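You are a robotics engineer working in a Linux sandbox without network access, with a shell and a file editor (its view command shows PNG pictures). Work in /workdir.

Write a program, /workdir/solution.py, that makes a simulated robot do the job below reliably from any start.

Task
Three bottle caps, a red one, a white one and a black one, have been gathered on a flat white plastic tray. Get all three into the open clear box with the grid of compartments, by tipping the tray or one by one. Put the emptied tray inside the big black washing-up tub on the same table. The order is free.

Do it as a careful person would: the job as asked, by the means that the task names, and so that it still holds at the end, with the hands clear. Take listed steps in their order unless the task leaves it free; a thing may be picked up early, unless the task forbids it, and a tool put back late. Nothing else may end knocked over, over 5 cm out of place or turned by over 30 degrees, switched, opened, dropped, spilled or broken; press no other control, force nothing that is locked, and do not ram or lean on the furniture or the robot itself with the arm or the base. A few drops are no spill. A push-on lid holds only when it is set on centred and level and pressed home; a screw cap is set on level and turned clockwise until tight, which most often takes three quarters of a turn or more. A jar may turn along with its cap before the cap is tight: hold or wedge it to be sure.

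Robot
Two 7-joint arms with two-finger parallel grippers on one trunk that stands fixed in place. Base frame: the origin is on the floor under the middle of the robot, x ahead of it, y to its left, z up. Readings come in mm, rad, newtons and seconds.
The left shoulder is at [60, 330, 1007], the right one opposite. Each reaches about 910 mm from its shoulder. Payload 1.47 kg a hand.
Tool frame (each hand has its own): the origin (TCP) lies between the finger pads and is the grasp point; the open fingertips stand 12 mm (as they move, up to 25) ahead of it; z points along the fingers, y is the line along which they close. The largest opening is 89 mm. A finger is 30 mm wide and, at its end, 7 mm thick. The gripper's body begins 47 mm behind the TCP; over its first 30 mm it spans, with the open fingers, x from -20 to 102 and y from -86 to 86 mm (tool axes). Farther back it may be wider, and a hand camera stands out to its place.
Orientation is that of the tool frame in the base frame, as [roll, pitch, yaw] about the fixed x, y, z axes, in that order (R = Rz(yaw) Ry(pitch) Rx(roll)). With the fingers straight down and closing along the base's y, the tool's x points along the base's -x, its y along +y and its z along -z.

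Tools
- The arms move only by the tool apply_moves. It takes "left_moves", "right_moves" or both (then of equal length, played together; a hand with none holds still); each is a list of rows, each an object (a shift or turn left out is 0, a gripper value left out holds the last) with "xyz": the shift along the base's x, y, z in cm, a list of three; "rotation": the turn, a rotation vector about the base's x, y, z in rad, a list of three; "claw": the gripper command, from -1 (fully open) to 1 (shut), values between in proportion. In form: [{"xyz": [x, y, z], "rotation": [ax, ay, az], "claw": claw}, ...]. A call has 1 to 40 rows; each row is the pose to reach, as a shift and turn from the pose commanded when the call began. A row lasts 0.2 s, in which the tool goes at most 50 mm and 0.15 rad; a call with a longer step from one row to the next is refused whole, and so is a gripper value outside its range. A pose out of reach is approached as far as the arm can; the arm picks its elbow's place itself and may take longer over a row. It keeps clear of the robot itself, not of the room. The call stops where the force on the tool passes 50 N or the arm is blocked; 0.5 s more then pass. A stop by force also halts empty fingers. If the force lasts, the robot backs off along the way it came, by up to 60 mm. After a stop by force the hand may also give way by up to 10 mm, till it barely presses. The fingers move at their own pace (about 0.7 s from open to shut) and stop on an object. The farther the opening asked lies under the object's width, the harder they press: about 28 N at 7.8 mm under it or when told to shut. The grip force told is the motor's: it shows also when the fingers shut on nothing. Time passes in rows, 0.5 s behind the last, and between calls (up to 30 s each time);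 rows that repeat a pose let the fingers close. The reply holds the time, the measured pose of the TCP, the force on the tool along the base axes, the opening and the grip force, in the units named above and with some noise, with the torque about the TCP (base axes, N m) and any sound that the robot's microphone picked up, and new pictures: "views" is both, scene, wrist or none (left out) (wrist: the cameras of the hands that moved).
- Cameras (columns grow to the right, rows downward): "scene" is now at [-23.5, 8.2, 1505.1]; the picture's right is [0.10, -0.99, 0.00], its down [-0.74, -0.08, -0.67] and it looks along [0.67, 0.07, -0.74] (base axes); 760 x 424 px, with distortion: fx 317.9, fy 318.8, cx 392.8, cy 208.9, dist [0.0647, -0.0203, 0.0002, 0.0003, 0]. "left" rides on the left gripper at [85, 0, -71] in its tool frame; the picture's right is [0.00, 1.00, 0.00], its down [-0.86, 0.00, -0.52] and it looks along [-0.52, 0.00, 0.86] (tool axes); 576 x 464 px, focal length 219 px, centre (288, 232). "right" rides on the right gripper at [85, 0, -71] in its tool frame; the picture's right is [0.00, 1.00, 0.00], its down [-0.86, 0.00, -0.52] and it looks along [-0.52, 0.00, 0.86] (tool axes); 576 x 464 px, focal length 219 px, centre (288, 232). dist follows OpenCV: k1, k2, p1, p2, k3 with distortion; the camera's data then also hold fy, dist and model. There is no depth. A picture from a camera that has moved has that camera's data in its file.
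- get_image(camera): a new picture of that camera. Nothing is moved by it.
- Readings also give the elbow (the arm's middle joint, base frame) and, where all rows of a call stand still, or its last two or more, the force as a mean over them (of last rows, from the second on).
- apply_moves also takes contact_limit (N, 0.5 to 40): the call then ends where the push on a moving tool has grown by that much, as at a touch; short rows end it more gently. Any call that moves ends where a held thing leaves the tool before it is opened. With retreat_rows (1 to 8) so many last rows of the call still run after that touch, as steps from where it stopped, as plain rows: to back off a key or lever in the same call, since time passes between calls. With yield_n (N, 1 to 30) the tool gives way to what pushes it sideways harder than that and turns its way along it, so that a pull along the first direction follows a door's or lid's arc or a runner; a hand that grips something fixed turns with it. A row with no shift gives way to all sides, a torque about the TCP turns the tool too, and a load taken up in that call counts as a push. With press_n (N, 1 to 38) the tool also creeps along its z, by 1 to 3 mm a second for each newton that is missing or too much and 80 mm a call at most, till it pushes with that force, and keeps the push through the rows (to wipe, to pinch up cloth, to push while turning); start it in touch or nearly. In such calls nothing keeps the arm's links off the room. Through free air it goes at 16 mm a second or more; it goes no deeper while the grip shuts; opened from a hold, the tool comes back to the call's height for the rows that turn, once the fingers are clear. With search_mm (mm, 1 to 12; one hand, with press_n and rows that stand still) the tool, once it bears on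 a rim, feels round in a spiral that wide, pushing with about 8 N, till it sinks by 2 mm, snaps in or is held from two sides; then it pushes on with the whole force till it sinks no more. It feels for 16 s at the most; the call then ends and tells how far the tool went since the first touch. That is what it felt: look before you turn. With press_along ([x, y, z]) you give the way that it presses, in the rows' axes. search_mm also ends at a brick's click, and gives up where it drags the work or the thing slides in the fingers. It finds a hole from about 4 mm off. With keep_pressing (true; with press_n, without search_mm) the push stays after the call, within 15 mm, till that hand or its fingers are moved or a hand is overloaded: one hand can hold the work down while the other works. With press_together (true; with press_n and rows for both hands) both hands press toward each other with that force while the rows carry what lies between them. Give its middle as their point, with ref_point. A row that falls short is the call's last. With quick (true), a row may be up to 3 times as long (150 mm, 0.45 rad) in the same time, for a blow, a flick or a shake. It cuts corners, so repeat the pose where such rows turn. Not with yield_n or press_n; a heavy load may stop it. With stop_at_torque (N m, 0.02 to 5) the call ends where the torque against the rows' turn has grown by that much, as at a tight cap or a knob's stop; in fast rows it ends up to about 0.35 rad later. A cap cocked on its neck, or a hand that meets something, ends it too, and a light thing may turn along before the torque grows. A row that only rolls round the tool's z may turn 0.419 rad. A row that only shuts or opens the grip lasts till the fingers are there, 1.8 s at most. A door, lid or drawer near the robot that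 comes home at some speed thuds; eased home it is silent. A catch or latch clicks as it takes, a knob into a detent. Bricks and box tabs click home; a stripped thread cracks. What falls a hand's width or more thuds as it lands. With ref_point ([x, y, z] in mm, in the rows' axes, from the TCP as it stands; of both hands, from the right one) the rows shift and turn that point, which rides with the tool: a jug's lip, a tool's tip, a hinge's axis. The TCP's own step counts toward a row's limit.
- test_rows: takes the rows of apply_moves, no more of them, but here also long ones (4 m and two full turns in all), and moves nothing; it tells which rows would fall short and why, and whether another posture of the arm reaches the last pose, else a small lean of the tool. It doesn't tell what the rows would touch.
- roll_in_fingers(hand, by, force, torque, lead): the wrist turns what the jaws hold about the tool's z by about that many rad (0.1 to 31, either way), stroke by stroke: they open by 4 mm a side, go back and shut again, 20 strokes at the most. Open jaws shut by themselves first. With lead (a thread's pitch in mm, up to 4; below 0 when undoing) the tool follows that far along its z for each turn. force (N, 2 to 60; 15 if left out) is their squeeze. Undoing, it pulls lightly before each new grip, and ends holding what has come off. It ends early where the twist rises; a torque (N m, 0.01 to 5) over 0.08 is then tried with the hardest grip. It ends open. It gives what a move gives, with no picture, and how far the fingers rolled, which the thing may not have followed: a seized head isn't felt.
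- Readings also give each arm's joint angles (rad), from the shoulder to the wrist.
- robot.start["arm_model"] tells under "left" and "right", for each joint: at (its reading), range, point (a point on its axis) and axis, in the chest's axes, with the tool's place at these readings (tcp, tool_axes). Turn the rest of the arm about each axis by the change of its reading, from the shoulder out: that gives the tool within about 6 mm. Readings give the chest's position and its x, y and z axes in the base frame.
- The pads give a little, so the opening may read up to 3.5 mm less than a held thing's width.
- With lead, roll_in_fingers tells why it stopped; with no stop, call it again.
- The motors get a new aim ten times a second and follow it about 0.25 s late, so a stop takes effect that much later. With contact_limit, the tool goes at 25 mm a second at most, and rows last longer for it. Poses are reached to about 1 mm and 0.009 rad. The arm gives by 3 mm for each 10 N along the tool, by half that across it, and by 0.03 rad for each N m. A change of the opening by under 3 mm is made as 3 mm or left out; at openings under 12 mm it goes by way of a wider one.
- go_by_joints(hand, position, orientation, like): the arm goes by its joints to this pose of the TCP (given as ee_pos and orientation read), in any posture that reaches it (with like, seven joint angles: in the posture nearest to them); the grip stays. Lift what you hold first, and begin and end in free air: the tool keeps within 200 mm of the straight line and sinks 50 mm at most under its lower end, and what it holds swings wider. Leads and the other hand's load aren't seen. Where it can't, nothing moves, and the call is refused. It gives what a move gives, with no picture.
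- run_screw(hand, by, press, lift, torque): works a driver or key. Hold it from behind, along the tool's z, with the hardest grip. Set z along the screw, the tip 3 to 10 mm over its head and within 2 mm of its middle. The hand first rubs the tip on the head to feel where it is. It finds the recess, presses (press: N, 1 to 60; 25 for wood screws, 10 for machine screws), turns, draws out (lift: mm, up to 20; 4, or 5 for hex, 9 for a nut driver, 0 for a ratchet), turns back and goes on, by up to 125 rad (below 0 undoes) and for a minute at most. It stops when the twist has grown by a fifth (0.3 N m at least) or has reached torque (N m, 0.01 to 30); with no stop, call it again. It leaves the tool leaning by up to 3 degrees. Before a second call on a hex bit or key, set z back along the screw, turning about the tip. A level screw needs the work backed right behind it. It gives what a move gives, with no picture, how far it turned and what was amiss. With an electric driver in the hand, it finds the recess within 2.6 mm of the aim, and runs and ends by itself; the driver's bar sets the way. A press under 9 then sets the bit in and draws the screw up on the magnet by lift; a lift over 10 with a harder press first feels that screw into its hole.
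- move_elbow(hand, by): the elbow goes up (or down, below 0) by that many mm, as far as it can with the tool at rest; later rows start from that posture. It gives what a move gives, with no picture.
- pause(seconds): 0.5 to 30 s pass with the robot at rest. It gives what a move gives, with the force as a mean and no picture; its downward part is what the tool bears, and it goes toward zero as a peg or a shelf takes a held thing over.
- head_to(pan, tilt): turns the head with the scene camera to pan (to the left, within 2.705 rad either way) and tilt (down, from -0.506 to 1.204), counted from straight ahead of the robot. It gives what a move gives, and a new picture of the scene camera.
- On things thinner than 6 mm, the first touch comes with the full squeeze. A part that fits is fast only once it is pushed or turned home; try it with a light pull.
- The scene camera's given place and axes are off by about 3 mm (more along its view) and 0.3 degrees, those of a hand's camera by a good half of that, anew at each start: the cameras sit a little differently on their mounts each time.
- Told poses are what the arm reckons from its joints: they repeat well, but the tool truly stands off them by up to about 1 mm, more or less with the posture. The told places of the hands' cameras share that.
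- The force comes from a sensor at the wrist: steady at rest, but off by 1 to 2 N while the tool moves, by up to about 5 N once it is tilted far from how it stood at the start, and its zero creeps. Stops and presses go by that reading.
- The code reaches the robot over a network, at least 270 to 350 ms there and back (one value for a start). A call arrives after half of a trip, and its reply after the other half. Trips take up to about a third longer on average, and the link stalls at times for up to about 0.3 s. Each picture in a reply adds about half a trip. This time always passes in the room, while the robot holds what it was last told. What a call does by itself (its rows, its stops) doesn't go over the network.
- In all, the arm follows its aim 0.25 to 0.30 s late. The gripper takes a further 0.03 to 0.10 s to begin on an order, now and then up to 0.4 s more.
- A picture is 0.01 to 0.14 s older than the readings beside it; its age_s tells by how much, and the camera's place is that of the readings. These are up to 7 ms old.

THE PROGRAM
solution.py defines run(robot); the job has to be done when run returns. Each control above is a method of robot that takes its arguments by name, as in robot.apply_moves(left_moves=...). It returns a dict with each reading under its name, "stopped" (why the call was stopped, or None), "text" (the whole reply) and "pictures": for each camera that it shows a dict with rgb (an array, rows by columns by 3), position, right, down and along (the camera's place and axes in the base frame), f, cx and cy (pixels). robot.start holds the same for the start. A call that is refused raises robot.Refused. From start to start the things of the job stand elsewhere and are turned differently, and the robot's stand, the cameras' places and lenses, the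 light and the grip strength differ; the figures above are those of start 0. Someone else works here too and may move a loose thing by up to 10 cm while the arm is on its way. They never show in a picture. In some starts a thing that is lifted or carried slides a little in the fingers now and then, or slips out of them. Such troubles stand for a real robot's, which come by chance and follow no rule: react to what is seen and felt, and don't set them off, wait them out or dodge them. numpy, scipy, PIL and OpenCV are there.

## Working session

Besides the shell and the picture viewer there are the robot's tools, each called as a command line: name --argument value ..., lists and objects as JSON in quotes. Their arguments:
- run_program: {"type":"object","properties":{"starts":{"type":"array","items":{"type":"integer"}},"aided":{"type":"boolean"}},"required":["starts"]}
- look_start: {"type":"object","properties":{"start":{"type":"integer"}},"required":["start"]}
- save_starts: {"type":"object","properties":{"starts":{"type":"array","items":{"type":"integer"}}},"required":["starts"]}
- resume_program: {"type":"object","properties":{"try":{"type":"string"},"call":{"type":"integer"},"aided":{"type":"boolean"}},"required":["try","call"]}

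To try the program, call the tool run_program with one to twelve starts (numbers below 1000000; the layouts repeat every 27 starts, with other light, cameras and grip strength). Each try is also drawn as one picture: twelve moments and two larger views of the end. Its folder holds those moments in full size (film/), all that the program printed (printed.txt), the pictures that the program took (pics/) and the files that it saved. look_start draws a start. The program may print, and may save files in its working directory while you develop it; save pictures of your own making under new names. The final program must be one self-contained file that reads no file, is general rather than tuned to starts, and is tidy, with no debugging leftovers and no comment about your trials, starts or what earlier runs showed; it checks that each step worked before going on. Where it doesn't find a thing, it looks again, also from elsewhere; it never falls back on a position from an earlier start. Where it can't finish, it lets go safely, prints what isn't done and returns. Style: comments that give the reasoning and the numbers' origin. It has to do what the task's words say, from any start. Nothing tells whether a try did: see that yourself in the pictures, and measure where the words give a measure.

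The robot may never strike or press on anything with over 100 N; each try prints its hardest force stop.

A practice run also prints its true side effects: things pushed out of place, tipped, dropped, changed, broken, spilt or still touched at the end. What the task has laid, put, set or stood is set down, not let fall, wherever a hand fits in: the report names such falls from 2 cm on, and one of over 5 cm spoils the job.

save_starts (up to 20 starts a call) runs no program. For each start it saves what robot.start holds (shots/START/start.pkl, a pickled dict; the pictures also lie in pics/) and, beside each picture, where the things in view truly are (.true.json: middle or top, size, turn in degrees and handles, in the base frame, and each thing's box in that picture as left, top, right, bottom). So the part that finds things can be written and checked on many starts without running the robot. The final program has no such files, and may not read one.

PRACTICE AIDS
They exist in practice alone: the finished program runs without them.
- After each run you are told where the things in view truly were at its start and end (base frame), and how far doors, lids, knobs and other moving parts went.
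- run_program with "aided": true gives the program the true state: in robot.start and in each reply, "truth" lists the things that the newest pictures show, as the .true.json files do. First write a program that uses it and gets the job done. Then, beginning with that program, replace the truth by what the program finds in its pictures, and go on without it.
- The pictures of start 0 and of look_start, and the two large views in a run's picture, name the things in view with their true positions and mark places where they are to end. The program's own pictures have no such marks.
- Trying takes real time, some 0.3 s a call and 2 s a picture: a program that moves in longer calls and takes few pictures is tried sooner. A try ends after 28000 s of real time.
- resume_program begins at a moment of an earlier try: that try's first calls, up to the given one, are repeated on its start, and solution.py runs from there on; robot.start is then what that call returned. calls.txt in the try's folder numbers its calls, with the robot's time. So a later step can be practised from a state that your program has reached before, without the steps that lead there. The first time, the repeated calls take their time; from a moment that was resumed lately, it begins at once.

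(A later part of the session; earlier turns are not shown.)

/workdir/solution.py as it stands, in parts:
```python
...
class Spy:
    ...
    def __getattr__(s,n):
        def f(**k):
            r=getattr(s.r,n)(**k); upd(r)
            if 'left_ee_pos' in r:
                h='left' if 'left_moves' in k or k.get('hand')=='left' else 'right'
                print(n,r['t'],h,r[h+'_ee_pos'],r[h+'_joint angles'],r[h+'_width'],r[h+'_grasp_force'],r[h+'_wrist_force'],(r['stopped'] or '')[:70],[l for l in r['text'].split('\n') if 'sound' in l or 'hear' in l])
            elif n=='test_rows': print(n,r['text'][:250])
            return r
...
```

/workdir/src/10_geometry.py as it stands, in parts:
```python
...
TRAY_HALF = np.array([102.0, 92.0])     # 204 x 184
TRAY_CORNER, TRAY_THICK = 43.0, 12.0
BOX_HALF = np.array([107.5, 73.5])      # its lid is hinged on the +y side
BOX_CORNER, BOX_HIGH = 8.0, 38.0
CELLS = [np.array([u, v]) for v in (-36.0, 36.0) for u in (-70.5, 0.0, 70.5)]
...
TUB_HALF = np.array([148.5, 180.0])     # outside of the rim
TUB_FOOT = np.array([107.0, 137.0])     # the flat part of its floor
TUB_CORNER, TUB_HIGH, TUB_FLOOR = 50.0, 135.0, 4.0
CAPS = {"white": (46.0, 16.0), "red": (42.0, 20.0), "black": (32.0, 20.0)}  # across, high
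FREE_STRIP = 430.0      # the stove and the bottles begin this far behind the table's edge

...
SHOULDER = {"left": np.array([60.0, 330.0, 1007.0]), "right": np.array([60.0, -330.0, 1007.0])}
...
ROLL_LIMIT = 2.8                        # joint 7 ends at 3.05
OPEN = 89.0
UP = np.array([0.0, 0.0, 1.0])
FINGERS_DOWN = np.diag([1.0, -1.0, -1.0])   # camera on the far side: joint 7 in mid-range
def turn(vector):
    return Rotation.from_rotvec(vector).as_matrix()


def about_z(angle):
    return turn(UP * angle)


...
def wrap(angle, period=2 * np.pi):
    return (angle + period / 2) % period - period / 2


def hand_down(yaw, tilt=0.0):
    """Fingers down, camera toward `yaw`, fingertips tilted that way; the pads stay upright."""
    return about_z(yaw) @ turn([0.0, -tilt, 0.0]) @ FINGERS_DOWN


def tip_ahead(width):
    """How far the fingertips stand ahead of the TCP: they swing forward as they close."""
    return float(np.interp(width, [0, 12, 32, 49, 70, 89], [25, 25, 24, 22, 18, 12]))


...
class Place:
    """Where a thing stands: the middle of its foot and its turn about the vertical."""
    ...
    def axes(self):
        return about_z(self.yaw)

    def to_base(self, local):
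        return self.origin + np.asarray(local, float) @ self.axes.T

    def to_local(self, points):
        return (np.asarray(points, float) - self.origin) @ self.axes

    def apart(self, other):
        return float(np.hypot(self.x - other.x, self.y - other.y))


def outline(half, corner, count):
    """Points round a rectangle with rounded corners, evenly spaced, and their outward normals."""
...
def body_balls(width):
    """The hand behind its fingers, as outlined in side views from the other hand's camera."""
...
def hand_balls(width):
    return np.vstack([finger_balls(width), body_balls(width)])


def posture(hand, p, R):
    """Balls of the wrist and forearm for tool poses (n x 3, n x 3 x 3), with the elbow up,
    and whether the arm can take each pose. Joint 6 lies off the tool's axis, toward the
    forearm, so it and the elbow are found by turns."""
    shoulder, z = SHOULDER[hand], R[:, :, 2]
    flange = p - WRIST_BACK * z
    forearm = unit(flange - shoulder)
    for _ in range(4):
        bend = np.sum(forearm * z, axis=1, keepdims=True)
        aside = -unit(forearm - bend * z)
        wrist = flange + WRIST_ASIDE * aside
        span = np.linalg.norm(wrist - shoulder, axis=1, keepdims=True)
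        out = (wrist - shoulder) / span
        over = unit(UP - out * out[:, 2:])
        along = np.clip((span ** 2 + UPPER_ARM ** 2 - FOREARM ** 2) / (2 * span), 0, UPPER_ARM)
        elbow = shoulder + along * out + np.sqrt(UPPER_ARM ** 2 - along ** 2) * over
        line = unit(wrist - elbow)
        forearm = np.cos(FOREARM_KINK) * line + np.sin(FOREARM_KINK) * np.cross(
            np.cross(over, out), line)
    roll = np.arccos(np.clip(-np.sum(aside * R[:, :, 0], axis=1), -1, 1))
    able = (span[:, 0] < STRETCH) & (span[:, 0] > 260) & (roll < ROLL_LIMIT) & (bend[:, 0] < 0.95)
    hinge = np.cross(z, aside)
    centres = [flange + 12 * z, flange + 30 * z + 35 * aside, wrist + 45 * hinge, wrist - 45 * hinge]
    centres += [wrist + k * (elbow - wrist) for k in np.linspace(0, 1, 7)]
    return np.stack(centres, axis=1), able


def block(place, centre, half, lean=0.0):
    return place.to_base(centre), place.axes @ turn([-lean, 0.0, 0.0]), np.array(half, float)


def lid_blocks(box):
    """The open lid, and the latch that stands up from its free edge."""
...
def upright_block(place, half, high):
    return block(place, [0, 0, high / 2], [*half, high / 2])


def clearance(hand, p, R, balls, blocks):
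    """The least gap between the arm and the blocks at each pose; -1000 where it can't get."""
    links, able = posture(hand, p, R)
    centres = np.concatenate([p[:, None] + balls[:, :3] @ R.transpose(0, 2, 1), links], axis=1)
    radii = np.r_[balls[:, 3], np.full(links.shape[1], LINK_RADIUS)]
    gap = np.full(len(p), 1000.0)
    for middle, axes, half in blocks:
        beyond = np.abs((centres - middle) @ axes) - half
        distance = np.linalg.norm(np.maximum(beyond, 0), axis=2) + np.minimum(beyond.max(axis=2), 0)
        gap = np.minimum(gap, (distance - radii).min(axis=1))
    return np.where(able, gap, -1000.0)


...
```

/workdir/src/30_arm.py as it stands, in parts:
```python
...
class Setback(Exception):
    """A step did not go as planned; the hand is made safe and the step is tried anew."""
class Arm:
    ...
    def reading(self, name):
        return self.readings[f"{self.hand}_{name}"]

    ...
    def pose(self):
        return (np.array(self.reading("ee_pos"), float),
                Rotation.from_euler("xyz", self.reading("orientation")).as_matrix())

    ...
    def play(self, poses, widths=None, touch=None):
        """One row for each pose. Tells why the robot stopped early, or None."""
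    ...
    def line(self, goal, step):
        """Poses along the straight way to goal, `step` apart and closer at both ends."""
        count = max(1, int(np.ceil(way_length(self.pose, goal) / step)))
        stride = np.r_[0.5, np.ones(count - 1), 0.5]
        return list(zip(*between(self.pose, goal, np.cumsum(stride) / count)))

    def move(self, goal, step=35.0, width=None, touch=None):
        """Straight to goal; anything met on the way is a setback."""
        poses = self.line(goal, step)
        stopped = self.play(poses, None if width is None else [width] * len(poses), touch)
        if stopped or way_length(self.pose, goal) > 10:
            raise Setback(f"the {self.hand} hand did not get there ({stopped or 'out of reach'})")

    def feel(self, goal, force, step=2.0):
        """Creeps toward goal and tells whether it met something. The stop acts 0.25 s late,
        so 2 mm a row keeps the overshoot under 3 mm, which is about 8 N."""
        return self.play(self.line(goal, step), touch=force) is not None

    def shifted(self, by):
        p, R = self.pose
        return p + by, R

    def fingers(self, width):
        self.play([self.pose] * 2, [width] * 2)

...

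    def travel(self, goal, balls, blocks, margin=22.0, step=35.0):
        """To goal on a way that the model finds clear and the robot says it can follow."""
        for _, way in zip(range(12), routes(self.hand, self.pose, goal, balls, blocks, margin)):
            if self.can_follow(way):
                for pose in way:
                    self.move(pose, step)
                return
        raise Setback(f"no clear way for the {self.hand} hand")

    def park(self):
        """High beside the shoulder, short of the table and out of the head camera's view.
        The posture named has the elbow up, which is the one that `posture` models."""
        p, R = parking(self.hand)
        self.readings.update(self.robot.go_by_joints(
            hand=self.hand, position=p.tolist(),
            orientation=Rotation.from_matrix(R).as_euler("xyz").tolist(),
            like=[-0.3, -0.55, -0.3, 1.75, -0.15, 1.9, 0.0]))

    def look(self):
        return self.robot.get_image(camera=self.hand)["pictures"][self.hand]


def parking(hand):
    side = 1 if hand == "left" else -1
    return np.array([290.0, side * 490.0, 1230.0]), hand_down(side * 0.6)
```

View /workdir/runs/008_start0/film.png

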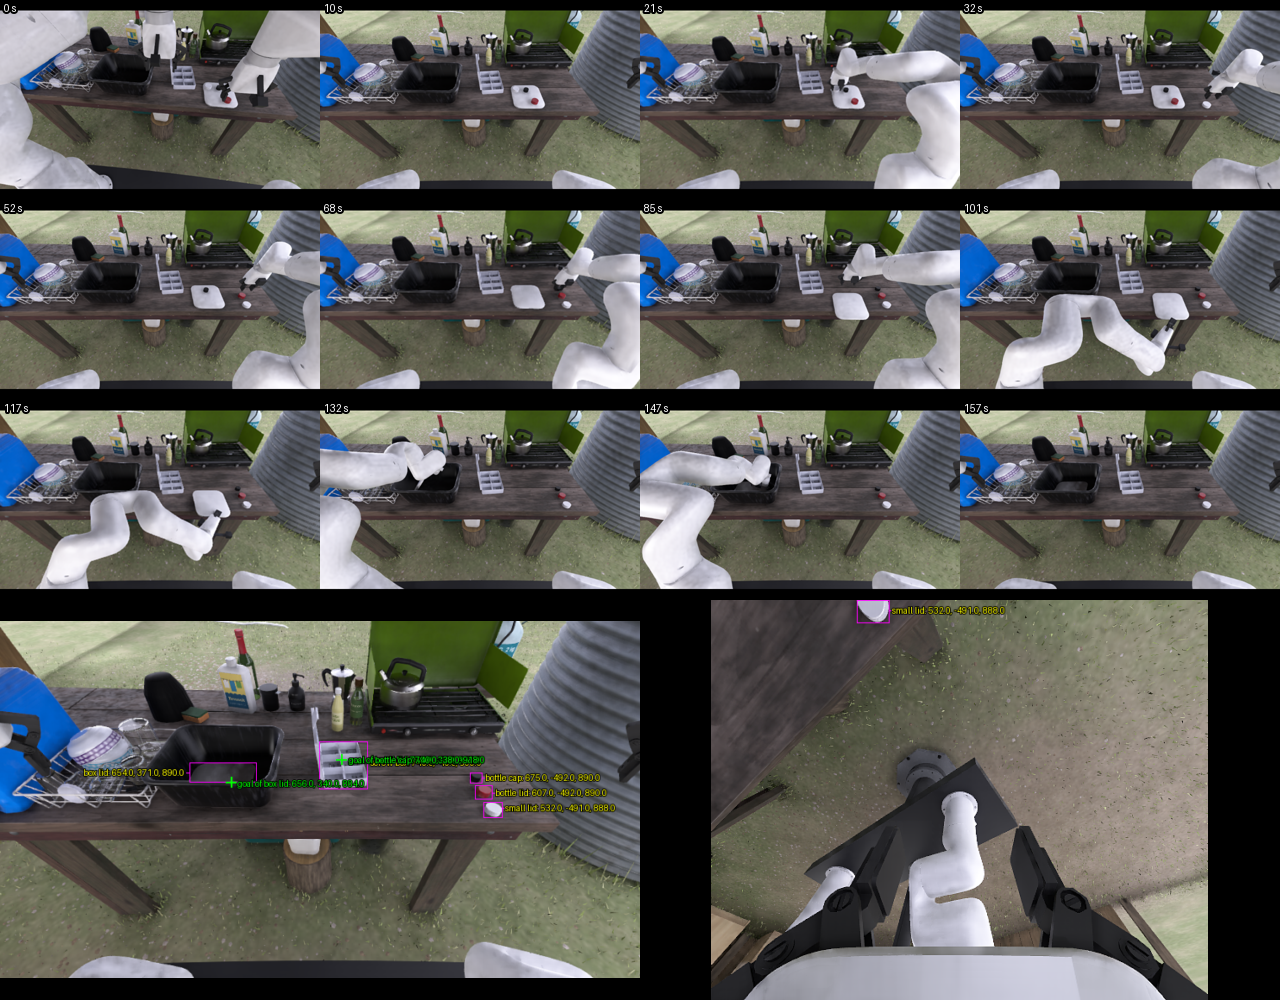

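```bash
cd /workdir; cat > src/40_job.py <<'E'


# ----------------------------------------------------------------------------
# The job
# ----------------------------------------------------------------------------
HOVER = 55.0            # over a grasp: the fingertips are then well above any cap
OVERHANG = 58.0         # of the tray: 37 under a slanted finger, the rest keeps it off the table
GRIP_AT = np.array([10.0, -15.0])   # the TCP from the middle of the tray's near side
BITE = 30.0             # how far the fingertips then reach in from that side
STEEP = np.radians(50)  # the tray goes into the tub so steeply that the hand stays over the rim


def tray_balls(half, height=TRAY_THICK / 2):
    """The tray's rim, in its own frame."""
    rim, _ = outline(half - 6, TRAY_CORNER - 6, 56)
    return np.c_[rim + UP * height, np.full(len(rim), 8.0)]


def facing(tray, direction):
    """The tray's place with x across the side that lies most nearly in `direction`,
    and its half sizes in these axes."""
    quarters = round(wrap(direction - tray.yaw) / (np.pi / 2))
    half = TRAY_HALF[::-1] if quarters % 2 else TRAY_HALF
    return replace(tray, yaw=wrap(tray.yaw + quarters * np.pi / 2)), half


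def hand_level(slant):
    """In the tray's axes: pads on its faces, fingers turned by `slant` from x toward -y.
    The camera is on their right, which is away from the table."""
    along = np.array([np.cos(slant), -np.sin(slant), 0.0])
    return np.c_[np.cross(-UP, along), -UP, along]


def tips_at(point, R, width):
    """The TCP's place that brings the middle between the fingertips to a point."""
    return point - R[..., 2] * tip_ahead(width)


def tip_drop(tilt):
    """How far a fingertip's corner lies under its middle; a finger is 30 wide."""
    return 15 * np.abs(np.sin(tilt))


def cap_foot_to_tips(tilt):
    """The fingertips take a cap 6 mm over its foot, or higher to keep their corners off it."""
    return np.maximum(6.0, 2.5 + tip_drop(tilt))


class Job:
    def __init__(self, robot):
        self.robot = robot
        self.readings = dict(robot.start)
        self.left = Arm(robot, "left", self.readings)
        self.right = Arm(robot, "right", self.readings)
        self.tray = self.box = self.tub = self.edge = None
        self.table_z, self.table_felt = TABLE_GUESS, False
        self.caps = {}          # colour -> Place, of those still to be moved
        self.cell_of = {}       # colour -> compartment, of those seen in the box
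        self.tray_done = False

    # ---------------------------------------------------------------- the room
    def table_block(self):
        return block(self.edge, [450, 0, -75], [450, 1500, 75])

    def room(self, table=True, box=True, tub=True, tray=True):
        """What the arms must keep clear of."""
        blocks = lid_blocks(self.box) + [block(self.edge, [FREE_STRIP + 200, 0, 150], [200, 1500, 150])]
        if table:
            blocks.append(self.table_block())
        if box:
            blocks.append(upright_block(self.box, BOX_HALF, BOX_HIGH))
        if tub:
            blocks.append(upright_block(self.tub, TUB_HALF, TUB_HIGH))
        if tray:
            blocks.append(upright_block(self.tray, TRAY_HALF, TRAY_THICK))
        return blocks

    def cap_blocks(self, but=None):
        """Two crossed squares under each cap make a star that is close to its circle."""
        return [upright_block(replace(place, yaw=yaw), [0.42 * CAPS[colour][0]] * 2, CAPS[colour][1])
                for colour, place in self.caps.items() if colour != but for yaw in (0, np.pi / 4)]

    def set_table_height(self, z):
        rise, self.table_z = z - self.table_z, z
        self.tray, self.box, self.tub, self.edge = (
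            replace(place, z=z) for place in (self.tray, self.box, self.tub, self.edge))
        self.caps = {colour: replace(place, z=place.z + rise) for colour, place in self.caps.items()}

    # ---------------------------------------------------------------- looking
    def head_picture(self):
        return self.robot.get_image(camera="scene")["pictures"]["scene"]

    def survey(self):
        """Finds tray, box and tub with the head camera, turning the head for what it misses."""
        found = {}
        for pan, tilt in ((0.0, 0.75), (-0.4, 0.75), (0.4, 0.75), (0.0, 0.5), (0.0, 1.0)):
            reply = self.robot.head_to(pan=pan, tilt=tilt)
            self.readings.update(reply)
            found = find_things(reply["pictures"]["scene"], self.table_z, found)
            if len(found) == 3:
                break
        else:
            raise Setback("not found: " + ", ".join(sorted({"tray", "box", "tub"} - set(found))))
        self.tray, self.box, self.tub = found["tray"], found["box"], found["tub"]
        if self.edge is None:       # till it is seen from above: just short of the nearest thing
            self.edge = Place(min(self.tray.x - 130, self.tub.x - 170), 0.0, self.table_z)

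    def look_down_at(self, arm, point, distance, yaw=None):
        """A picture from about `distance` over a point, with the point in the part of the
        picture that the fingers leave free: 14 degrees above its middle."""
        toward = np.arctan2(*(point - SHOULDER[arm.hand])[1::-1])
        yaw = toward if yaw is None else yaw
        options = np.array([(yaw + swing, tilt, far) for swing in np.radians(np.arange(-90, 91, 15))
                            for tilt in np.radians([17, 25, 35, 45, 55]) for far in (0, 30, 60)])
        R = np.array([hand_down(a, tilt) for a, tilt, _ in options])
        sight = R @ [-np.sin(np.radians(17)), 0, np.cos(np.radians(17))]
        p = point - sight * (distance + options[:, 2:]) - R @ CAMERA_AT
        blocks = self.room() + self.cap_blocks()
        gap = clearance(arm.hand, p, R, hand_balls(OPEN), blocks)
        cost = 0.3 * np.abs(options[:, 0] - yaw) + options[:, 1] + options[:, 2] / 250
        cost[gap < 28] = np.inf
        best = np.argmin(cost)
        if np.isinf(cost[best]):
            raise Setback("no place to look from")
        arm.travel((p[best], R[best]), hand_balls(OPEN), blocks, width=OPEN)
        return arm.look()

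    def look_at_tray(self):
        """The tray and the table's edge, from above."""
        for _ in range(3):
            guess = self.tray
            picture = self.look_down_at(self.right, guess.origin - [25, 0, 0], 270, self.edge.yaw)
            tray = find_near(TRAY, picture, guess, 130)
            if tray is None:
                break
            self.tray = tray
            if tray.apart(guess) < 30:
                self.edge = find_edge(picture, tray) or self.edge
                return picture
        raise Setback("the tray is not where it was")

    def note_caps(self, picture):
        """Updates the caps that this picture shows, and tells which these are."""
        wanted = [colour for colour in CAPS if colour not in self.cell_of]
        seen = find_caps(picture, wanted, self.tray, self.box, self.edge)
        self.caps.update(seen)
        return seen

    def search_cap(self, colour, lost_at):
        """Looks where the cap was lost, on the tray, in the box and then along the table."""
        self.caps.pop(colour, None)
        spots = [np.r_[lost_at[:2], self.table_z]] if lost_at is not None else []
        spots += [self.tray.origin, self.box.origin]
        sweep = [self.edge.to_base([deep, along, 0]) for deep in (90, 270)
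                 for along in self.edge.to_local(self.tray.origin)[1] + np.array([-220, 0, 220, 400])]
        for spot in spots + sorted(sweep, key=lambda s: np.linalg.norm(s - spots[0])):
            try:
                picture = self.look_down_at(self.right, spot, 240)
            except Setback:
                continue
            self.box = find_near(BOX, picture, self.box, 15) or self.box
            cell = cell_with_cap(picture, colour, self.box, self.cell_of)
            if cell is not None:
                self.cell_of[colour] = cell
                return
            self.tray = find_near(TRAY, picture, self.tray, 15) or self.tray
            if colour in self.note_caps(picture):
                return
        raise Setback(f"the {colour} cap is not to be seen")

    # ---------------------------------------------------------------- the caps
    def releases(self, colour, tilts):
        """Ways to set a cap into a free compartment, the best first: (cell, tilt, TCP pose in
        the box's frame). Upright and deep is best; where the box is far or its lid is in the
        way, the hand tilts, lets go a little higher, or keeps to the side away from the lid."""
        across, _ = CAPS[colour]
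        width = across + 4
        spare = 0.45 * (69 - across)
        free = [k for k in range(len(CELLS)) if k not in self.cell_of.values()]
        options = np.array([(cell, yaw, tilt, higher, aside)
                            for cell in free for yaw in np.radians(np.arange(0, 360, 15))
                            for tilt in tilts for higher, aside in ((0, 0), (9, 0), (18, 0), (9, spare / 2), (22, spare / 2))])
        cell, yaw, tilt, higher, aside = options.T
        local = np.array([hand_down(a, t) for a, t in zip(yaw, tilt)])
        # Only the thin last 10 mm of the fingers fit in beside a cap.
        deepest = BOX_HIGH - 10 * np.cos(tilt) + tip_drop(tilt)
        tips = np.c_[np.array(CELLS)[cell.astype(int)] - np.outer(aside, [0, 1]), deepest + higher]
        at = tips_at(tips, local, width)
        p, R = self.box.to_base(at), self.box.axes @ local
        others = self.room(box=False, tray=False)
        gap = np.minimum.reduce([
            clearance("right", p, R, hand_balls(width), others),
            clearance("right", p + UP * 42, R, hand_balls(width), others),
            clearance("right", p, R, body_balls(width), self.room(tray=False)) + 6])
        cost = (np.degrees(np.abs(tilt)) + 1.2 * higher + 1.5 * aside + 3 * np.maximum(0, 24 - gap)
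                + 5 * np.abs(np.sin(2 * yaw)) + 2 * roll_of("right", p, R))
        for k in np.argsort(cost):
            if gap[k] > 10:
                yield int(cell[k]), tilt[k], (at[k], local[k])

    def grasp(self, colour, tilt):
        """The best way to take a cap with the hand so tilted: (TCP pose, opening), or None."""
        cap, across = self.caps[colour], CAPS[colour][0]
        R = np.array([hand_down(yaw, tilt) for yaw in np.radians(np.arange(0, 360, 7.5))])
        tips = cap.origin + UP * cap_foot_to_tips(tilt)
        for spare in (22, 14, 8):
            width = across + spare
            p = tips_at(tips, R, across)
            things = self.room(table=False, tray=False)
            gap = np.minimum.reduce([
                clearance("right", p, R, hand_balls(width), things),
                clearance("right", p + UP * HOVER, R, hand_balls(width), things),
                clearance("right", p, R, body_balls(width), self.room()) + 4,
                clearance("right", p, R, hand_balls(width), self.cap_blocks(but=colour)) + 9])
            best = np.argmax(np.minimum(gap, 22) - 3 * roll_of("right", p, R))
            if gap[best] > 12:
                return (p[best], R[best]), width
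        return None

    def plan_cap(self, colour):
        """A tilt that serves both the grasp and the release, so the cap stays level."""
        tried = set()
        for _, tilt, _ in self.releases(colour, np.radians(np.arange(-20, 41, 4))):
            if tilt not in tried:
                tried.add(tilt)
                if self.grasp(colour, tilt):
                    return tilt
        raise Setback(f"no way to bring the {colour} cap into the box")

    def holds_cap(self):
        """The thinnest cap is 16 mm even on its side. Empty fingers reach the opening asked,
        and their force falls away."""
        return self.right.width > 12 and self.right.reading("grasp_force") > 5

    def take_cap(self, colour):
        arm, across = self.right, CAPS[colour][0]
        tilt = self.plan_cap(colour)
        for _ in range(4):      # it may be moved while the hand is on its way
            planned, grasp = self.caps[colour], self.grasp(colour, tilt)
            if grasp is None:
                raise Setback(f"no room round the {colour} cap")
            (p, R), width = grasp
            arm.travel((p + UP * HOVER, R), hand_balls(width), self.room() + self.cap_blocks(), width=width)
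            others = dict(self.caps)
            if colour not in self.note_caps(arm.look()):
                del self.caps[colour]
                raise Setback(f"the {colour} cap is not where it was")
            if all(self.caps[c].apart(place) < 7 for c, place in others.items()):
                break
        else:
            raise Setback(f"the {colour} cap does not stay put")
        p = p + self.caps[colour].origin - planned.origin
        arm.move((p + UP * 26, R), step=15)
        if self.table_felt:
            arm.move((p, R), step=5, touch=4)
        else:
            p = p + UP * self.feel_table((p, R), cap_foot_to_tips(tilt) - tip_drop(tilt)
                                         + (tip_ahead(across) - tip_ahead(width)) * np.cos(tilt))
            arm.move((p, R), step=5)
        # 6 mm under its width is a firm hold, short of the full squeeze.
        arm.fingers(across - 6)
        if not self.holds_cap():
            arm.fingers(0)
        if not self.holds_cap():
            arm.fingers(width)
            raise Setback(f"missed the {colour} cap")
        del self.caps[colour]
        arm.move((p + UP * HOVER, R), step=15)
        return tilt

    def feel_table(self, pose, gap):
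        """Goes down past a pose at which the fingertips should be `gap` over what lies below,
        and corrects the table's height by where they touch. Tells the correction."""
        p, R = pose
        if not self.right.feel((p - UP * (gap + 9), R), force=3):
            return 0.0
        error = self.right.pose[0][2] - (p[2] - gap)
        if error > 9:
            raise Setback("something is under the fingers")
        self.set_table_height(self.table_z + error)
        self.table_felt = True
        return error

    def put_cap(self, colour, tilt):
        arm, (across, high) = self.right, CAPS[colour]
        middle = hand_down(0, tilt)[2] * (high / 2 - cap_foot_to_tips(tilt)) + UP * tip_ahead(across)
        balls = np.vstack([hand_balls(across), [*middle, 0.4 * across]])
        for _ in range(4):      # the box, too, may be moved meanwhile
            plan = next(self.releases(colour, [tilt]), None)
            if plan is None:
                raise Setback("no compartment is in reach")
            cell, _, (at, local) = plan
            planned = self.box
            over = np.r_[at[:2], max(at[2] + 15, BOX_HIGH + 54)]
            arm.travel((planned.to_base(over), planned.axes @ local), balls,
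                       self.room() + self.cap_blocks(), step=25)
            picture = arm.look()
            box = find_near(BOX, picture, planned, 15) or find_near(BOX, picture, planned, 130)
            if box is None:
                raise Setback("the box is not where it was")
            self.box = box
            if box.apart(planned) < 12 and abs(wrap(box.yaw - planned.yaw)) < 0.1:
                break
        else:
            raise Setback("the box does not stay put")
        if not self.holds_cap():
            raise Setback(f"lost the {colour} cap")
        p, R = self.box.to_base(at), self.box.axes @ local
        arm.move((self.box.to_base(over), R), step=15)
        if arm.feel((p, R), force=3, step=3):
            # Cap or finger has met a screw or a partition: ease off, so as not to drag the box.
            if arm.pose[0][2] - p[2] > 22:
                raise Setback(f"the {colour} cap did not go in")
            arm.move(arm.shifted(UP * 2))
        arm.fingers(max(arm.width, across) + 4)
        arm.move((self.box.to_base(over), R), step=10)
        if cell_with_cap(arm.look(), colour, self.box, self.cell_of) != cell:
            raise Setback(f"the {colour} cap is not seen in its compartment")
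        self.cell_of[colour] = cell

    def move_cap(self, colour):
        lost_at = None
        for _ in range(6):
            try:
                if colour not in self.caps:
                    self.search_cap(colour, lost_at)
                if colour not in self.cell_of:
                    self.put_cap(colour, self.take_cap(colour))
                return
            except Setback as why:
                print(f"{why}; trying again")
                lost_at = self.right.pose[0]
                self.right.move(self.right.shifted(UP * 25), step=10)

    # ---------------------------------------------------------------- the tray
    def tray_grip(self, tray):
        """The left hand's hold on the side of the tray that overhangs, or None:
        (the tray's place turned to face the table, its half sizes, the fingers' slant).
        Slanted fingers keep the wrist off the robot's other arm."""
        tray, half = facing(tray, self.edge.yaw)
        for slant in np.radians([38, 45, 30, 52, 20, 10]):
            R = tray.axes @ hand_level(slant)
            p = tray.to_base([GRIP_AT[0] - half[0], GRIP_AT[1], TRAY_THICK / 2])
            poses = np.array([p, p - 65 * R[:, 2]]), np.array([R, R])
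            blocks = self.room(tray=False) + [RIGHT_SHOULDER_BLOCK]
            if clearance("left", *poses, hand_balls(60), blocks).min() > 7:
                return tray, half, slant
        return None

    def slide_is_clear(self, start, end):
        rim = tray_balls(TRAY_HALF)[:, :3]
        swept = np.vstack([start.to_base(rim) + k * (end.origin - start.origin) for k in np.linspace(0.2, 1, 9)])
        return all(np.max(np.abs(place.to_local(swept)[:, :2]) - half, axis=1).min() > gap
                   for place, half, gap in ((self.box, BOX_HALF, 12), (self.tub, TUB_HALF, 0)))

    def next_slide(self):
        """Where to slide the tray next on its way to a place at the edge that the left hand
        can take it from: straight out if it can, else first along the table."""
        tray, half = facing(self.tray, self.edge.yaw)
        deep, along, _ = self.edge.to_local(tray.origin)
        # Its middle stays 35 mm or more inside the edge, so that it cannot tip.
        goal_deep = max(35.0, half[0] * np.cos(tray.yaw - self.edge.yaw) - OVERHANG)

        def at(x, y):
            return Place(*self.edge.to_base([x, y, 0]), tray.yaw)

        for aside in sorted(range(-240, 241, 20), key=abs):
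            goal = at(goal_deep, along + aside)
            if not self.tray_grip(at(goal_deep + 5, along + aside)):
                continue
            for corner in (at(deep, along + aside), at(goal_deep, along)):
                if self.slide_is_clear(tray, corner) and self.slide_is_clear(corner, goal):
                    return corner if corner.apart(tray) > 8 else goal
        raise Setback("no way to slide the tray to the table's edge")

    def slide_tray(self, goal):
        """Sets two fingertips down behind the tray and draws it along; two points of a
        straight side keep it from turning."""
        arm, width, behind = self.right, 64.0, 14.0
        shift = goal.origin - self.tray.origin
        tray, half = facing(self.tray, np.arctan2(-shift[1], -shift[0]))
        options = [(yaw, tilt) for tilt in np.radians([0, 8, -8, 16, -16, 24, -24, 32, 40])
                   for yaw in (0, np.pi)]
        for yaw, tilt in options:
            R = tray.axes @ hand_down(yaw, tilt)
            p = tips_at(tray.to_base([half[0] + behind + 15, 0, tip_drop(tilt) + 3]), R, width)
            end = p + shift - tray.axes[:, 0] * (behind - 12 * abs(np.sin(tilt)))
            poses = np.array([p + UP * 35, *np.linspace(p, end, 5), end + UP * 35]), np.array([R] * 7)
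            if min(clearance("right", *poses, hand_balls(width), self.room(table=False, tray=False)).min(),
                   clearance("right", *poses, body_balls(width), self.room()).min()) > 10:
                break
        else:
            raise Setback("no room for the fingers behind the tray")
        arm.travel((p + UP * 35, R), hand_balls(width), self.room(), width=width)
        seen = find_near(TRAY, arm.look(), self.tray, 15)
        if seen is None or seen.apart(self.tray) > 8:
            raise Setback("the tray has been moved")
        arm.move((p + UP * 14, R), step=10)
        error = UP * self.feel_table((p, R), 3)
        arm.move((p + error, R))
        arm.move((end + error, R), step=8)
        self.tray = goal
        arm.move((end + error + tray.axes[:, 0] * 8 + UP * 35, R), step=10)

    def bring_tray_to_edge(self):
        for _ in range(6):
            self.look_at_tray()
            if self.tray_grip(self.tray):
                return
            self.slide_tray(self.next_slide())
        raise Setback("the tray would not come to the edge")

    def holds_tray(self):
        return 7 < self.left.width < TRAY_THICK + 8

    def take_tray(self):
        arm = self.left
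        tray, half, slant = self.tray_grip(self.tray)
        R = tray.axes @ hand_level(slant)
        p = tray.to_base([GRIP_AT[0] - half[0], GRIP_AT[1], TRAY_THICK / 2])
        arm.travel((p - 65 * R[:, 2], R), hand_balls(60), self.room() + [RIGHT_SHOULDER_BLOCK], width=60)
        seen = find_near(TRAY, self.head_picture(), self.tray, 20)
        if seen is None or seen.apart(self.tray) > 15:
            raise Setback("the tray has been moved")
        arm.move((p, R), step=5, touch=5)
        arm.fingers(0)
        if not self.holds_tray():
            raise Setback("missed the tray")
        arm.move((p + UP * 25, R), step=8)
        return half, slant

    def lay_tray(self, half, slant):
        """The hand cannot lie level in the tub. So the tray's far side is stood on the floor
        by the left wall, the jaws open, and the near side rides down on the lower finger."""
        arm = self.left
        self.tub = find_near(TUB, self.head_picture(), self.tub, 130) or self.tub
        tub = replace(self.tub, yaw=wrap(self.tub.yaw, np.pi))
        grip = np.array([GRIP_AT[0] - half[0], GRIP_AT[1], TRAY_THICK / 2])
        rim = tray_balls(half)
        balls = np.vstack([hand_balls(TRAY_THICK), np.c_[(rim[:, :3] - grip) @ hand_level(slant), rim[:, 3]]])

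        def slope(angle):
            return tub.axes @ about_z(np.pi / 2) @ turn([0, angle, 0])

        def foot(short):
            return tub.to_base([0, TUB_FOOT[1] - short, TUB_FLOOR])

        def on_finger(short, angle, ramp, slant, bite, width=OPEN):
            """The tray at `angle`, its near side `bite` up from the tip of the lower finger,
            which slopes by `ramp`."""
            side = foot(short) + slope(angle) @ [-2 * half[0], -8, 0]
            R = slope(ramp) @ hand_level(slant)
            tip = side + slope(ramp) @ [bite, -bite * np.tan(slant), 0]
            return tip - R @ [0, width / 2, tip_ahead(width)], R

        p, R = foot(15) + slope(STEEP) @ (grip - [half[0], 0, 0]), slope(STEEP) @ hand_level(slant)
        over = p + tub.axes @ [0, -25, TUB_HIGH + 28]
        arm.travel((over, R), balls, self.room(tray=False) + [RIGHT_SHOULDER_BLOCK], margin=28, step=25)
        if not self.holds_tray():
            raise Setback("lost the tray")
        arm.move((p + tub.axes @ [0, -12, 22], R), step=5, touch=5)
        arm.feel((p - UP * 3, R), force=2.5)
        widths = np.linspace(16, OPEN, 10).tolist()
        arm.play([on_finger(15, STEEP, STEEP, slant, BITE, w) for w in widths], widths)
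        # The finger slopes little while the tray is high, so that it does not push the tray
        # away; at the end it stands steeper, to keep the hand's linkage off the right wall.
        deg = np.pi / 180
        stages = np.array([[15, STEEP, STEEP, slant, BITE],
                           [9, 30 * deg, 54 * deg, min(slant, 28 * deg), BITE],
                           [7, 11 * deg, 60 * deg, 20 * deg, BITE],
                           [7, 6.5 * deg, 68 * deg, 20 * deg, 14]])
        way = [on_finger(*(a + (b - a) * k)) for a, b in zip(stages, stages[1:])
               for k in np.linspace(0, 1, 13)[1:]]
        arm.play(way)
        arm.move(arm.shifted(-30 * slope(68 * deg)[:, 0]), step=5)
        arm.move(arm.shifted(tub.axes @ [0, 20, 150]), step=25)

    def move_tray(self):
        self.bring_tray_to_edge()
        self.right.travel(parking("right"), hand_balls(OPEN), self.room())
        self.lay_tray(*self.take_tray())
        picture = self.look_down_at(self.left, self.tub.origin, 300)
        self.tray_done = tray_in_tub(picture, self.tub)

    # ---------------------------------------------------------------- all of it
    def do(self):
        for arm in (self.left, self.right):
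            arm.park()
        self.survey()
        self.note_caps(self.look_at_tray())
        for colour in CAPS:
            self.move_cap(colour)
        self.move_tray()
        self.left.travel(parking("left"), hand_balls(OPEN), self.room(tray=False))


def run(robot):
    job = Job(robot)
    job.do()
    print("done" if job.tray_done and len(job.cell_of) == 3 else "not done")
E
python3 - <<'E'
s=open('src/10_geometry.py').read()
s=s.replace('''FREE_STRIP =''','''TABLE_GUESS = 880.0     # height of the table top, till it is felt
FREE_STRIP =''')
s=s.replace('''OPEN = 89.0
''','''CAMERA_AT = np.array([85.0, 0.0, -71.0])    # in the tool's frame
OPEN = 89.0
RIGHT_SHOULDER_BLOCK = (np.array([60.0, -330.0, 900.0]), np.eye(3), np.array([75.0, 75.0, 200.0]))
''')
s=s.replace('''    and whether the arm can take each pose. Joint 6''','''    the turn of joint 7, and whether the arm can take each pose. Joint 6''')
s=s.replace("return np.stack(centres, axis=1), able","return np.stack(centres, axis=1), roll, able\n\n\ndef roll_of(hand, p, R):\n    return posture(hand, p, R)[1]")
s=s.replace("links, able = posture","links, _, able = posture")
open('src/10_geometry.py','w').write(s)
s=open('src/30_arm.py').read()
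s=s.replace('''margin=22.0, step=35.0):''','''margin=22.0, step=35.0, width=None):''').replace("self.move(pose, step)","self.move(pose, step, width)")
s=s.replace('''        p, R = parking(self.hand)
''','''        p, R = parking(self.hand)
        if self.pose[0][2] < 1200:      # on its way it may sink by 50, and the lid is 1105 high
            self.play(self.line(self.shifted(UP * (1200 - self.pose[0][2])), 35))
''')
open('src/30_arm.py','w').write(s)
E
cat > dev/spy.py <<'E'


# ---- development only: logs every call, and saves every picture's truth
import pickle, time
TR={}; LOG=[]
def _upd(r):
    for t in r.get('truth',[]):
        if t['name']=='bottle cap' and t.get('size')!=[32.0,32.0,20.0]: continue
        TR[t['name']]=t
class Spy:
    def __init__(s,r): s.r=r; s.start=r.start; s.Refused=r.Refused; _upd(r.start); s.f=open('log.txt','w'); s.n=0; s.rd=dict(r.start)
    def __getattr__(s,n):
        def f(**k):
            import sys
            fr=sys._getframe(1); st=[]
            while fr and len(st)<6: st.append(fr.f_code.co_name); fr=fr.f_back
            st=[a for a in st if a not in('play','look','head_picture','run','do','_run','<module>','_run_code')]
            s.n+=1
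            try: r=getattr(s.r,n)(**k)
            except s.Refused as e:
                print(s.n,n,'REFUSED',e,file=s.f,flush=True); raise
            _upd(r)
            if 'left_ee_pos' in r:
                s.rd.update(r)
                h='left' if 'left_moves' in k or k.get('hand')=='left' else 'right'
                print(s.n,'<'.join(st[:3]),r['t'],h[0],r[h+'_ee_pos'],[round(a,1) for a in r[h+'_joint angles']],r[h+'_width'],r[h+'_grasp_force'],r[h+'_wrist_force'],(r['stopped'] or '')[:110],[l for l in r['text'].split('\n') if 'sound' in l or 'hear' in l] or '',file=s.f,flush=True)
            elif n=='test_rows' and 'every row' not in r['text']: print(s.n,n,r['text'][:250],file=s.f,flush=True)
            for c,pic in r.get('pictures',{}).items():
                print(s.n,'picture',c,'<'.join(st[:3]),file=s.f,flush=True)
                q={a:b for a,b in pic.items() if a!='rgb'}; q['png']=cv2.imencode('.png',pic['rgb'])[1]
                LOG.append(dict(n=s.n,cam=c,pic=q,why=st,truth={a:dict(b) for a,b in TR.items()},fresh=[t['name'] for t in r.get('truth',[])],
                   rd={a:b for a,b in s.rd.items() if a not in('pictures','truth','text','arm_model')}))
            return r
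        return f
_run=run
def run(robot):
    t=time.process_time()
    try: _run(Spy(robot))
    finally:
        pickle.dump(LOG,open('log.pkl','wb')); print('cpu',round(time.process_time()-t))
E
cat > dev/fake.py <<'E'


TRAY,BOX,TUB='tray','box','tub'
NAMES=dict(red='bottle lid',white='small lid',black='bottle cap')
def _true(k,z):
    if k=='tray': t=TR['box lid']; return Place(*t['centre'][:2],z,np.radians(t['yaw']+90))
    if k=='box': t=TR['screw box']; return Place(*t['centre'][:2],z,np.radians(t['yaw']))
    t=TR['wash tub']; return Place(*t['top'][:2],z,np.radians(t['yaw']+90))
E0=[]
def find_things(pic,z,found):
    E0.append(TR['wash tub']['top'][0]-171); return {k:_true(k,z) for k in('tray','box','tub')}
def find_near(k,pic,g,r):
    p=_true(k,g.z); return p if p.apart(g)<r else None
def find_edge(pic,tray): return Place(E0[0],tray.y,tray.z)
def find_caps(pic,wanted,tray,box,edge):
    out={}
    for c in wanted:
        t=TR[NAMES[c]]
        if np.any(np.abs(box.to_local(t['centre'])[:2])>BOX_HALF): out[c]=Place(*t['centre'][:2],t['foot_top_z'][0]-880+tray.z)
    return out
def cell_with_cap(pic,c,box,used):
    q=box.to_local(TR[NAMES[c]]['centre'])[:2]; d=np.abs(np.array(CELLS)-q).max(1); k=int(np.argmin(d))
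    print('   cap',c,TR[NAMES[c]],'cell',k,(q-CELLS[k]).round())
    return k if d[k]<25 else None
def tray_in_tub(pic,tub): print(TR['box lid']); return True
E
cat src/10_geometry.py dev/fake.py src/30_arm.py src/40_job.py dev/spy.py > solution.py
```

```text
(no output)
```

run_program --starts '[4,22]' --aided true

```text
start 4: the program crashed; ended at 347 s after 177 calls; force stops 0; side effects: lid red is still touched; white box/cap is still touched; picture: runs/009_start4/film.png
truly, at the start (base frame, mm): bottle lid middle [593.0, -149.0, 902.0], turned 2.0 degrees; screw box middle [652.0, 37.0, 899.0], turned 120.0 degrees; small lid middle [664.0, -292.0, 900.0], turned 103.0 degrees; bottle cap middle [650.0, -220.0, 902.0], turned -90.0 degrees; box lid middle [610.0, -220.0, 886.0], turned -90.0 degrees; wash tub top [658.0, 387.0, 884.0], turned -91.0 degrees; screw box latch middle [572.0, -9.0, 1085.0], turned to 62.0 degrees (shut 0.0, open 100.0); screw box lid middle [574.0, -8.0, 991.0], turned to 96.0 degrees (shut 0.0, open 100.0)
truly, at the end (base frame, mm): bottle lid middle [475.0, -214.0, 905.0], turned -60.0 degrees; screw box middle [652.0, 37.0, 899.0], turned 120.0 degrees; small lid middle [710.0, -3.0, 897.0], turned 144.0 degrees; bottle cap middle [1001.0, -33.0, 16.0], turned -160.0 degrees; box lid middle [534.0, -214.0, 887.0], turned -91.0 degrees; screw box lid middle [574.0, -8.0, 991.0], turned to 96.0 degrees (shut 0.0, open 100.0); screw box latch middle [573.0, -9.0, 1085.0], turned to 62.0 degrees (shut 0.0, open 100.0)
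truly, parts that move: screw box latch turns from 0 (shut) to 100 (open) degrees: 62 at the start, 62 to 62 on the way, 62 at the end; screw box lid turns from 0 (shut) to 100 (open) degrees: 96 at the start, 96 to 96 on the way, 96 at the end; left stove knob turns from 0 (shut) to 160 (open) degrees: 0 at the start, 0 to 0 on the way, 0 at the end; right stove knob turns from 0 (shut) to 160 (open) degrees: 0 at the start, 0 to 0 on the way, 0 at the end; left wind shield turns from 0 (shut) to 100 (open) degrees: 92 at the start, 92 to 92 on the way, 92 at the end
, 'centre': [572.0, -178.0, 913.0], 'size': [42.0, 42.0, 20.0], 'yaw': 42.0, 'tilt': 90, 'foot_top_z': [890.0, 936.0]} cell 3 [-76. 141.]
no clear way for the right hand; trying again
   cap red {'name': 'bottle lid', 'centre': [560.0, -147.0, 902.0], 'size': [42.0, 42.0, 20.0], 'yaw': 28.0, 'tilt': 0, 'foot_top_z': [892.0, 912.0]} cell 3 [-43. 136.]
no clear way for the right hand; trying again
   cap red {'name': 'bottle lid', 'centre': [543.0, -223.0, 902.0], 'size': [42.0, 42.0, 20.0], 'yaw': -58.0, 'tilt': 180, 'foot_top_z': [892.0, 912.0]} cell 3 [-100.  188.]
no clear way for the right hand; trying again
no clear way for the right hand; trying again
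   cap black {'name': 'bottle cap', 'centre': [634.0, -217.0, 902.0], 'size': [32.0, 32.0, 20.0], 'yaw': -92.0, 'tilt': 180, 'foot_top_z': [892.0, 912.0]} cell 3 [-140.  107.]
no clear way for the right hand; trying again
   cap black {'name': 'bottle cap', 'centre': [657.0, -168.0, 902.0], 'size': [32.0, 32.0, 20.0], 'yaw': -83.0, 'tilt': 180, 'foot_top_z': [892.0, 912.0]} cell 3 [-110.   62.]
no clear way for the right hand; trying again
   cap black {'name': 'bottle cap', 'centre': [667.0, -190.0, 902.0], 'size': [32.0, 32.0, 20.0], 'yaw': 146.0, 'tilt': 0, 'foot_top_z': [892.0, 912.0]} cell 3 [-134.   65.]
no clear way for the right hand; trying again
   cap black {'name': 'bottle cap', 'centre': [656.0, -199.0, 902.0], 'size': [32.0, 32.0, 20.0], 'yaw': 145.0, 'tilt': 0, 'foot_top_z': [892.0, 912.0]} cell 3 [-136.   79.]
no clear way for the right hand; trying again
   cap black {'name': 'bottle cap', 'centre': [644.0, -194.0, 902.0], 'size': [32.0, 32.0, 20.0], 'yaw': 149.0, 'tilt': 0, 'foot_top_z': [892.0, 912.0]} cell 3 [-126.   86.]
no clear way for the right hand; trying again
cpu 75
Traceback (most recent call last):
  File "solution.py", line 904, in run
    try: _run(Spy(robot))
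         ~~~~^^^^^^^^^^^^
  File "solution.py", line 865, in run
    job.do()
    ~~~~~~^^
  File "solution.py", line 859, in do
    self.move_tray()
    ~~~~~~~~~~~~~~^^
  File "solution.py", line 847, in move_tray
    self.lay_tray(*self.take_tray())
                   ~~~~~~~~~~~~~~^^
  File "solution.py", line 794, in take_tray
    raise Setback("missed the tray")
<run_path>.Setback: missed the tray

start 22: the program crashed; ended at 11 s after 4 calls; force stops 0; side effects: none; picture: runs/009_start22/film.png
truly, at the start (base frame, mm): bottle lid middle [720.0, -475.0, 902.0], turned 84.0 degrees; screw box middle [784.0, -144.0, 899.0], turned 155.0 degrees; small lid middle [631.0, -445.0, 900.0], turned 121.0 degrees; bottle cap middle [700.0, -420.0, 902.0], turned -90.0 degrees; box lid middle [660.0, -420.0, 886.0], turned -90.0 degrees; screw box latch middle [745.0, -227.0, 1085.0], turned to 62.0 degrees (shut 0.0, open 100.0); screw box lid middle [746.0, -226.0, 991.0], turned to 96.0 degrees (shut 0.0, open 100.0); washing-up tub middle [708.0, 187.0, 947.0], turned -91.0 degrees
truly, at the end (base frame, mm): bottle lid middle [720.0, -475.0, 902.0], turned 84.0 degrees; screw box middle [784.0, -144.0, 899.0], turned 155.0 degrees; small lid middle [631.0, -445.0, 900.0], turned 121.0 degrees; bottle cap middle [700.0, -420.0, 902.0], turned -90.0 degrees; box lid middle [660.0, -420.0, 886.0], turned -90.0 degrees; jar lid middle [605.0, 606.0, 928.0], turned -90.0 degrees
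truly, parts that move: screw box latch turns from 0 (shut) to 100 (open) degrees: 62 at the start, 62 to 62 on the way, 62 at the end; screw box lid turns from 0 (shut) to 100 (open) degrees: 96 at the start, 96 to 96 on the way, 96 at the end
cpu 0
Traceback (most recent call last):
  File "solution.py", line 904, in run
    try: _run(Spy(robot))
         ~~~~^^^^^^^^^^^^
  File "solution.py", line 865, in run
    job.do()
    ~~~~~~^^
  File "solution.py", line 855, in do
    self.survey()
    ~~~~~~~~~~~^^
  File "solution.py", line 465, in survey
    found = find_things(reply["pictures"]["scene"], self.table_z, found)
  File "solution.py", line 254, in find_things
    E0.append(TR['wash tub']['top'][0]-171); return {k:_true(k,z) for k in('tray','box','tub')}
              ~~^^^^^^^^^^^^
KeyError: 'wash tub'
```

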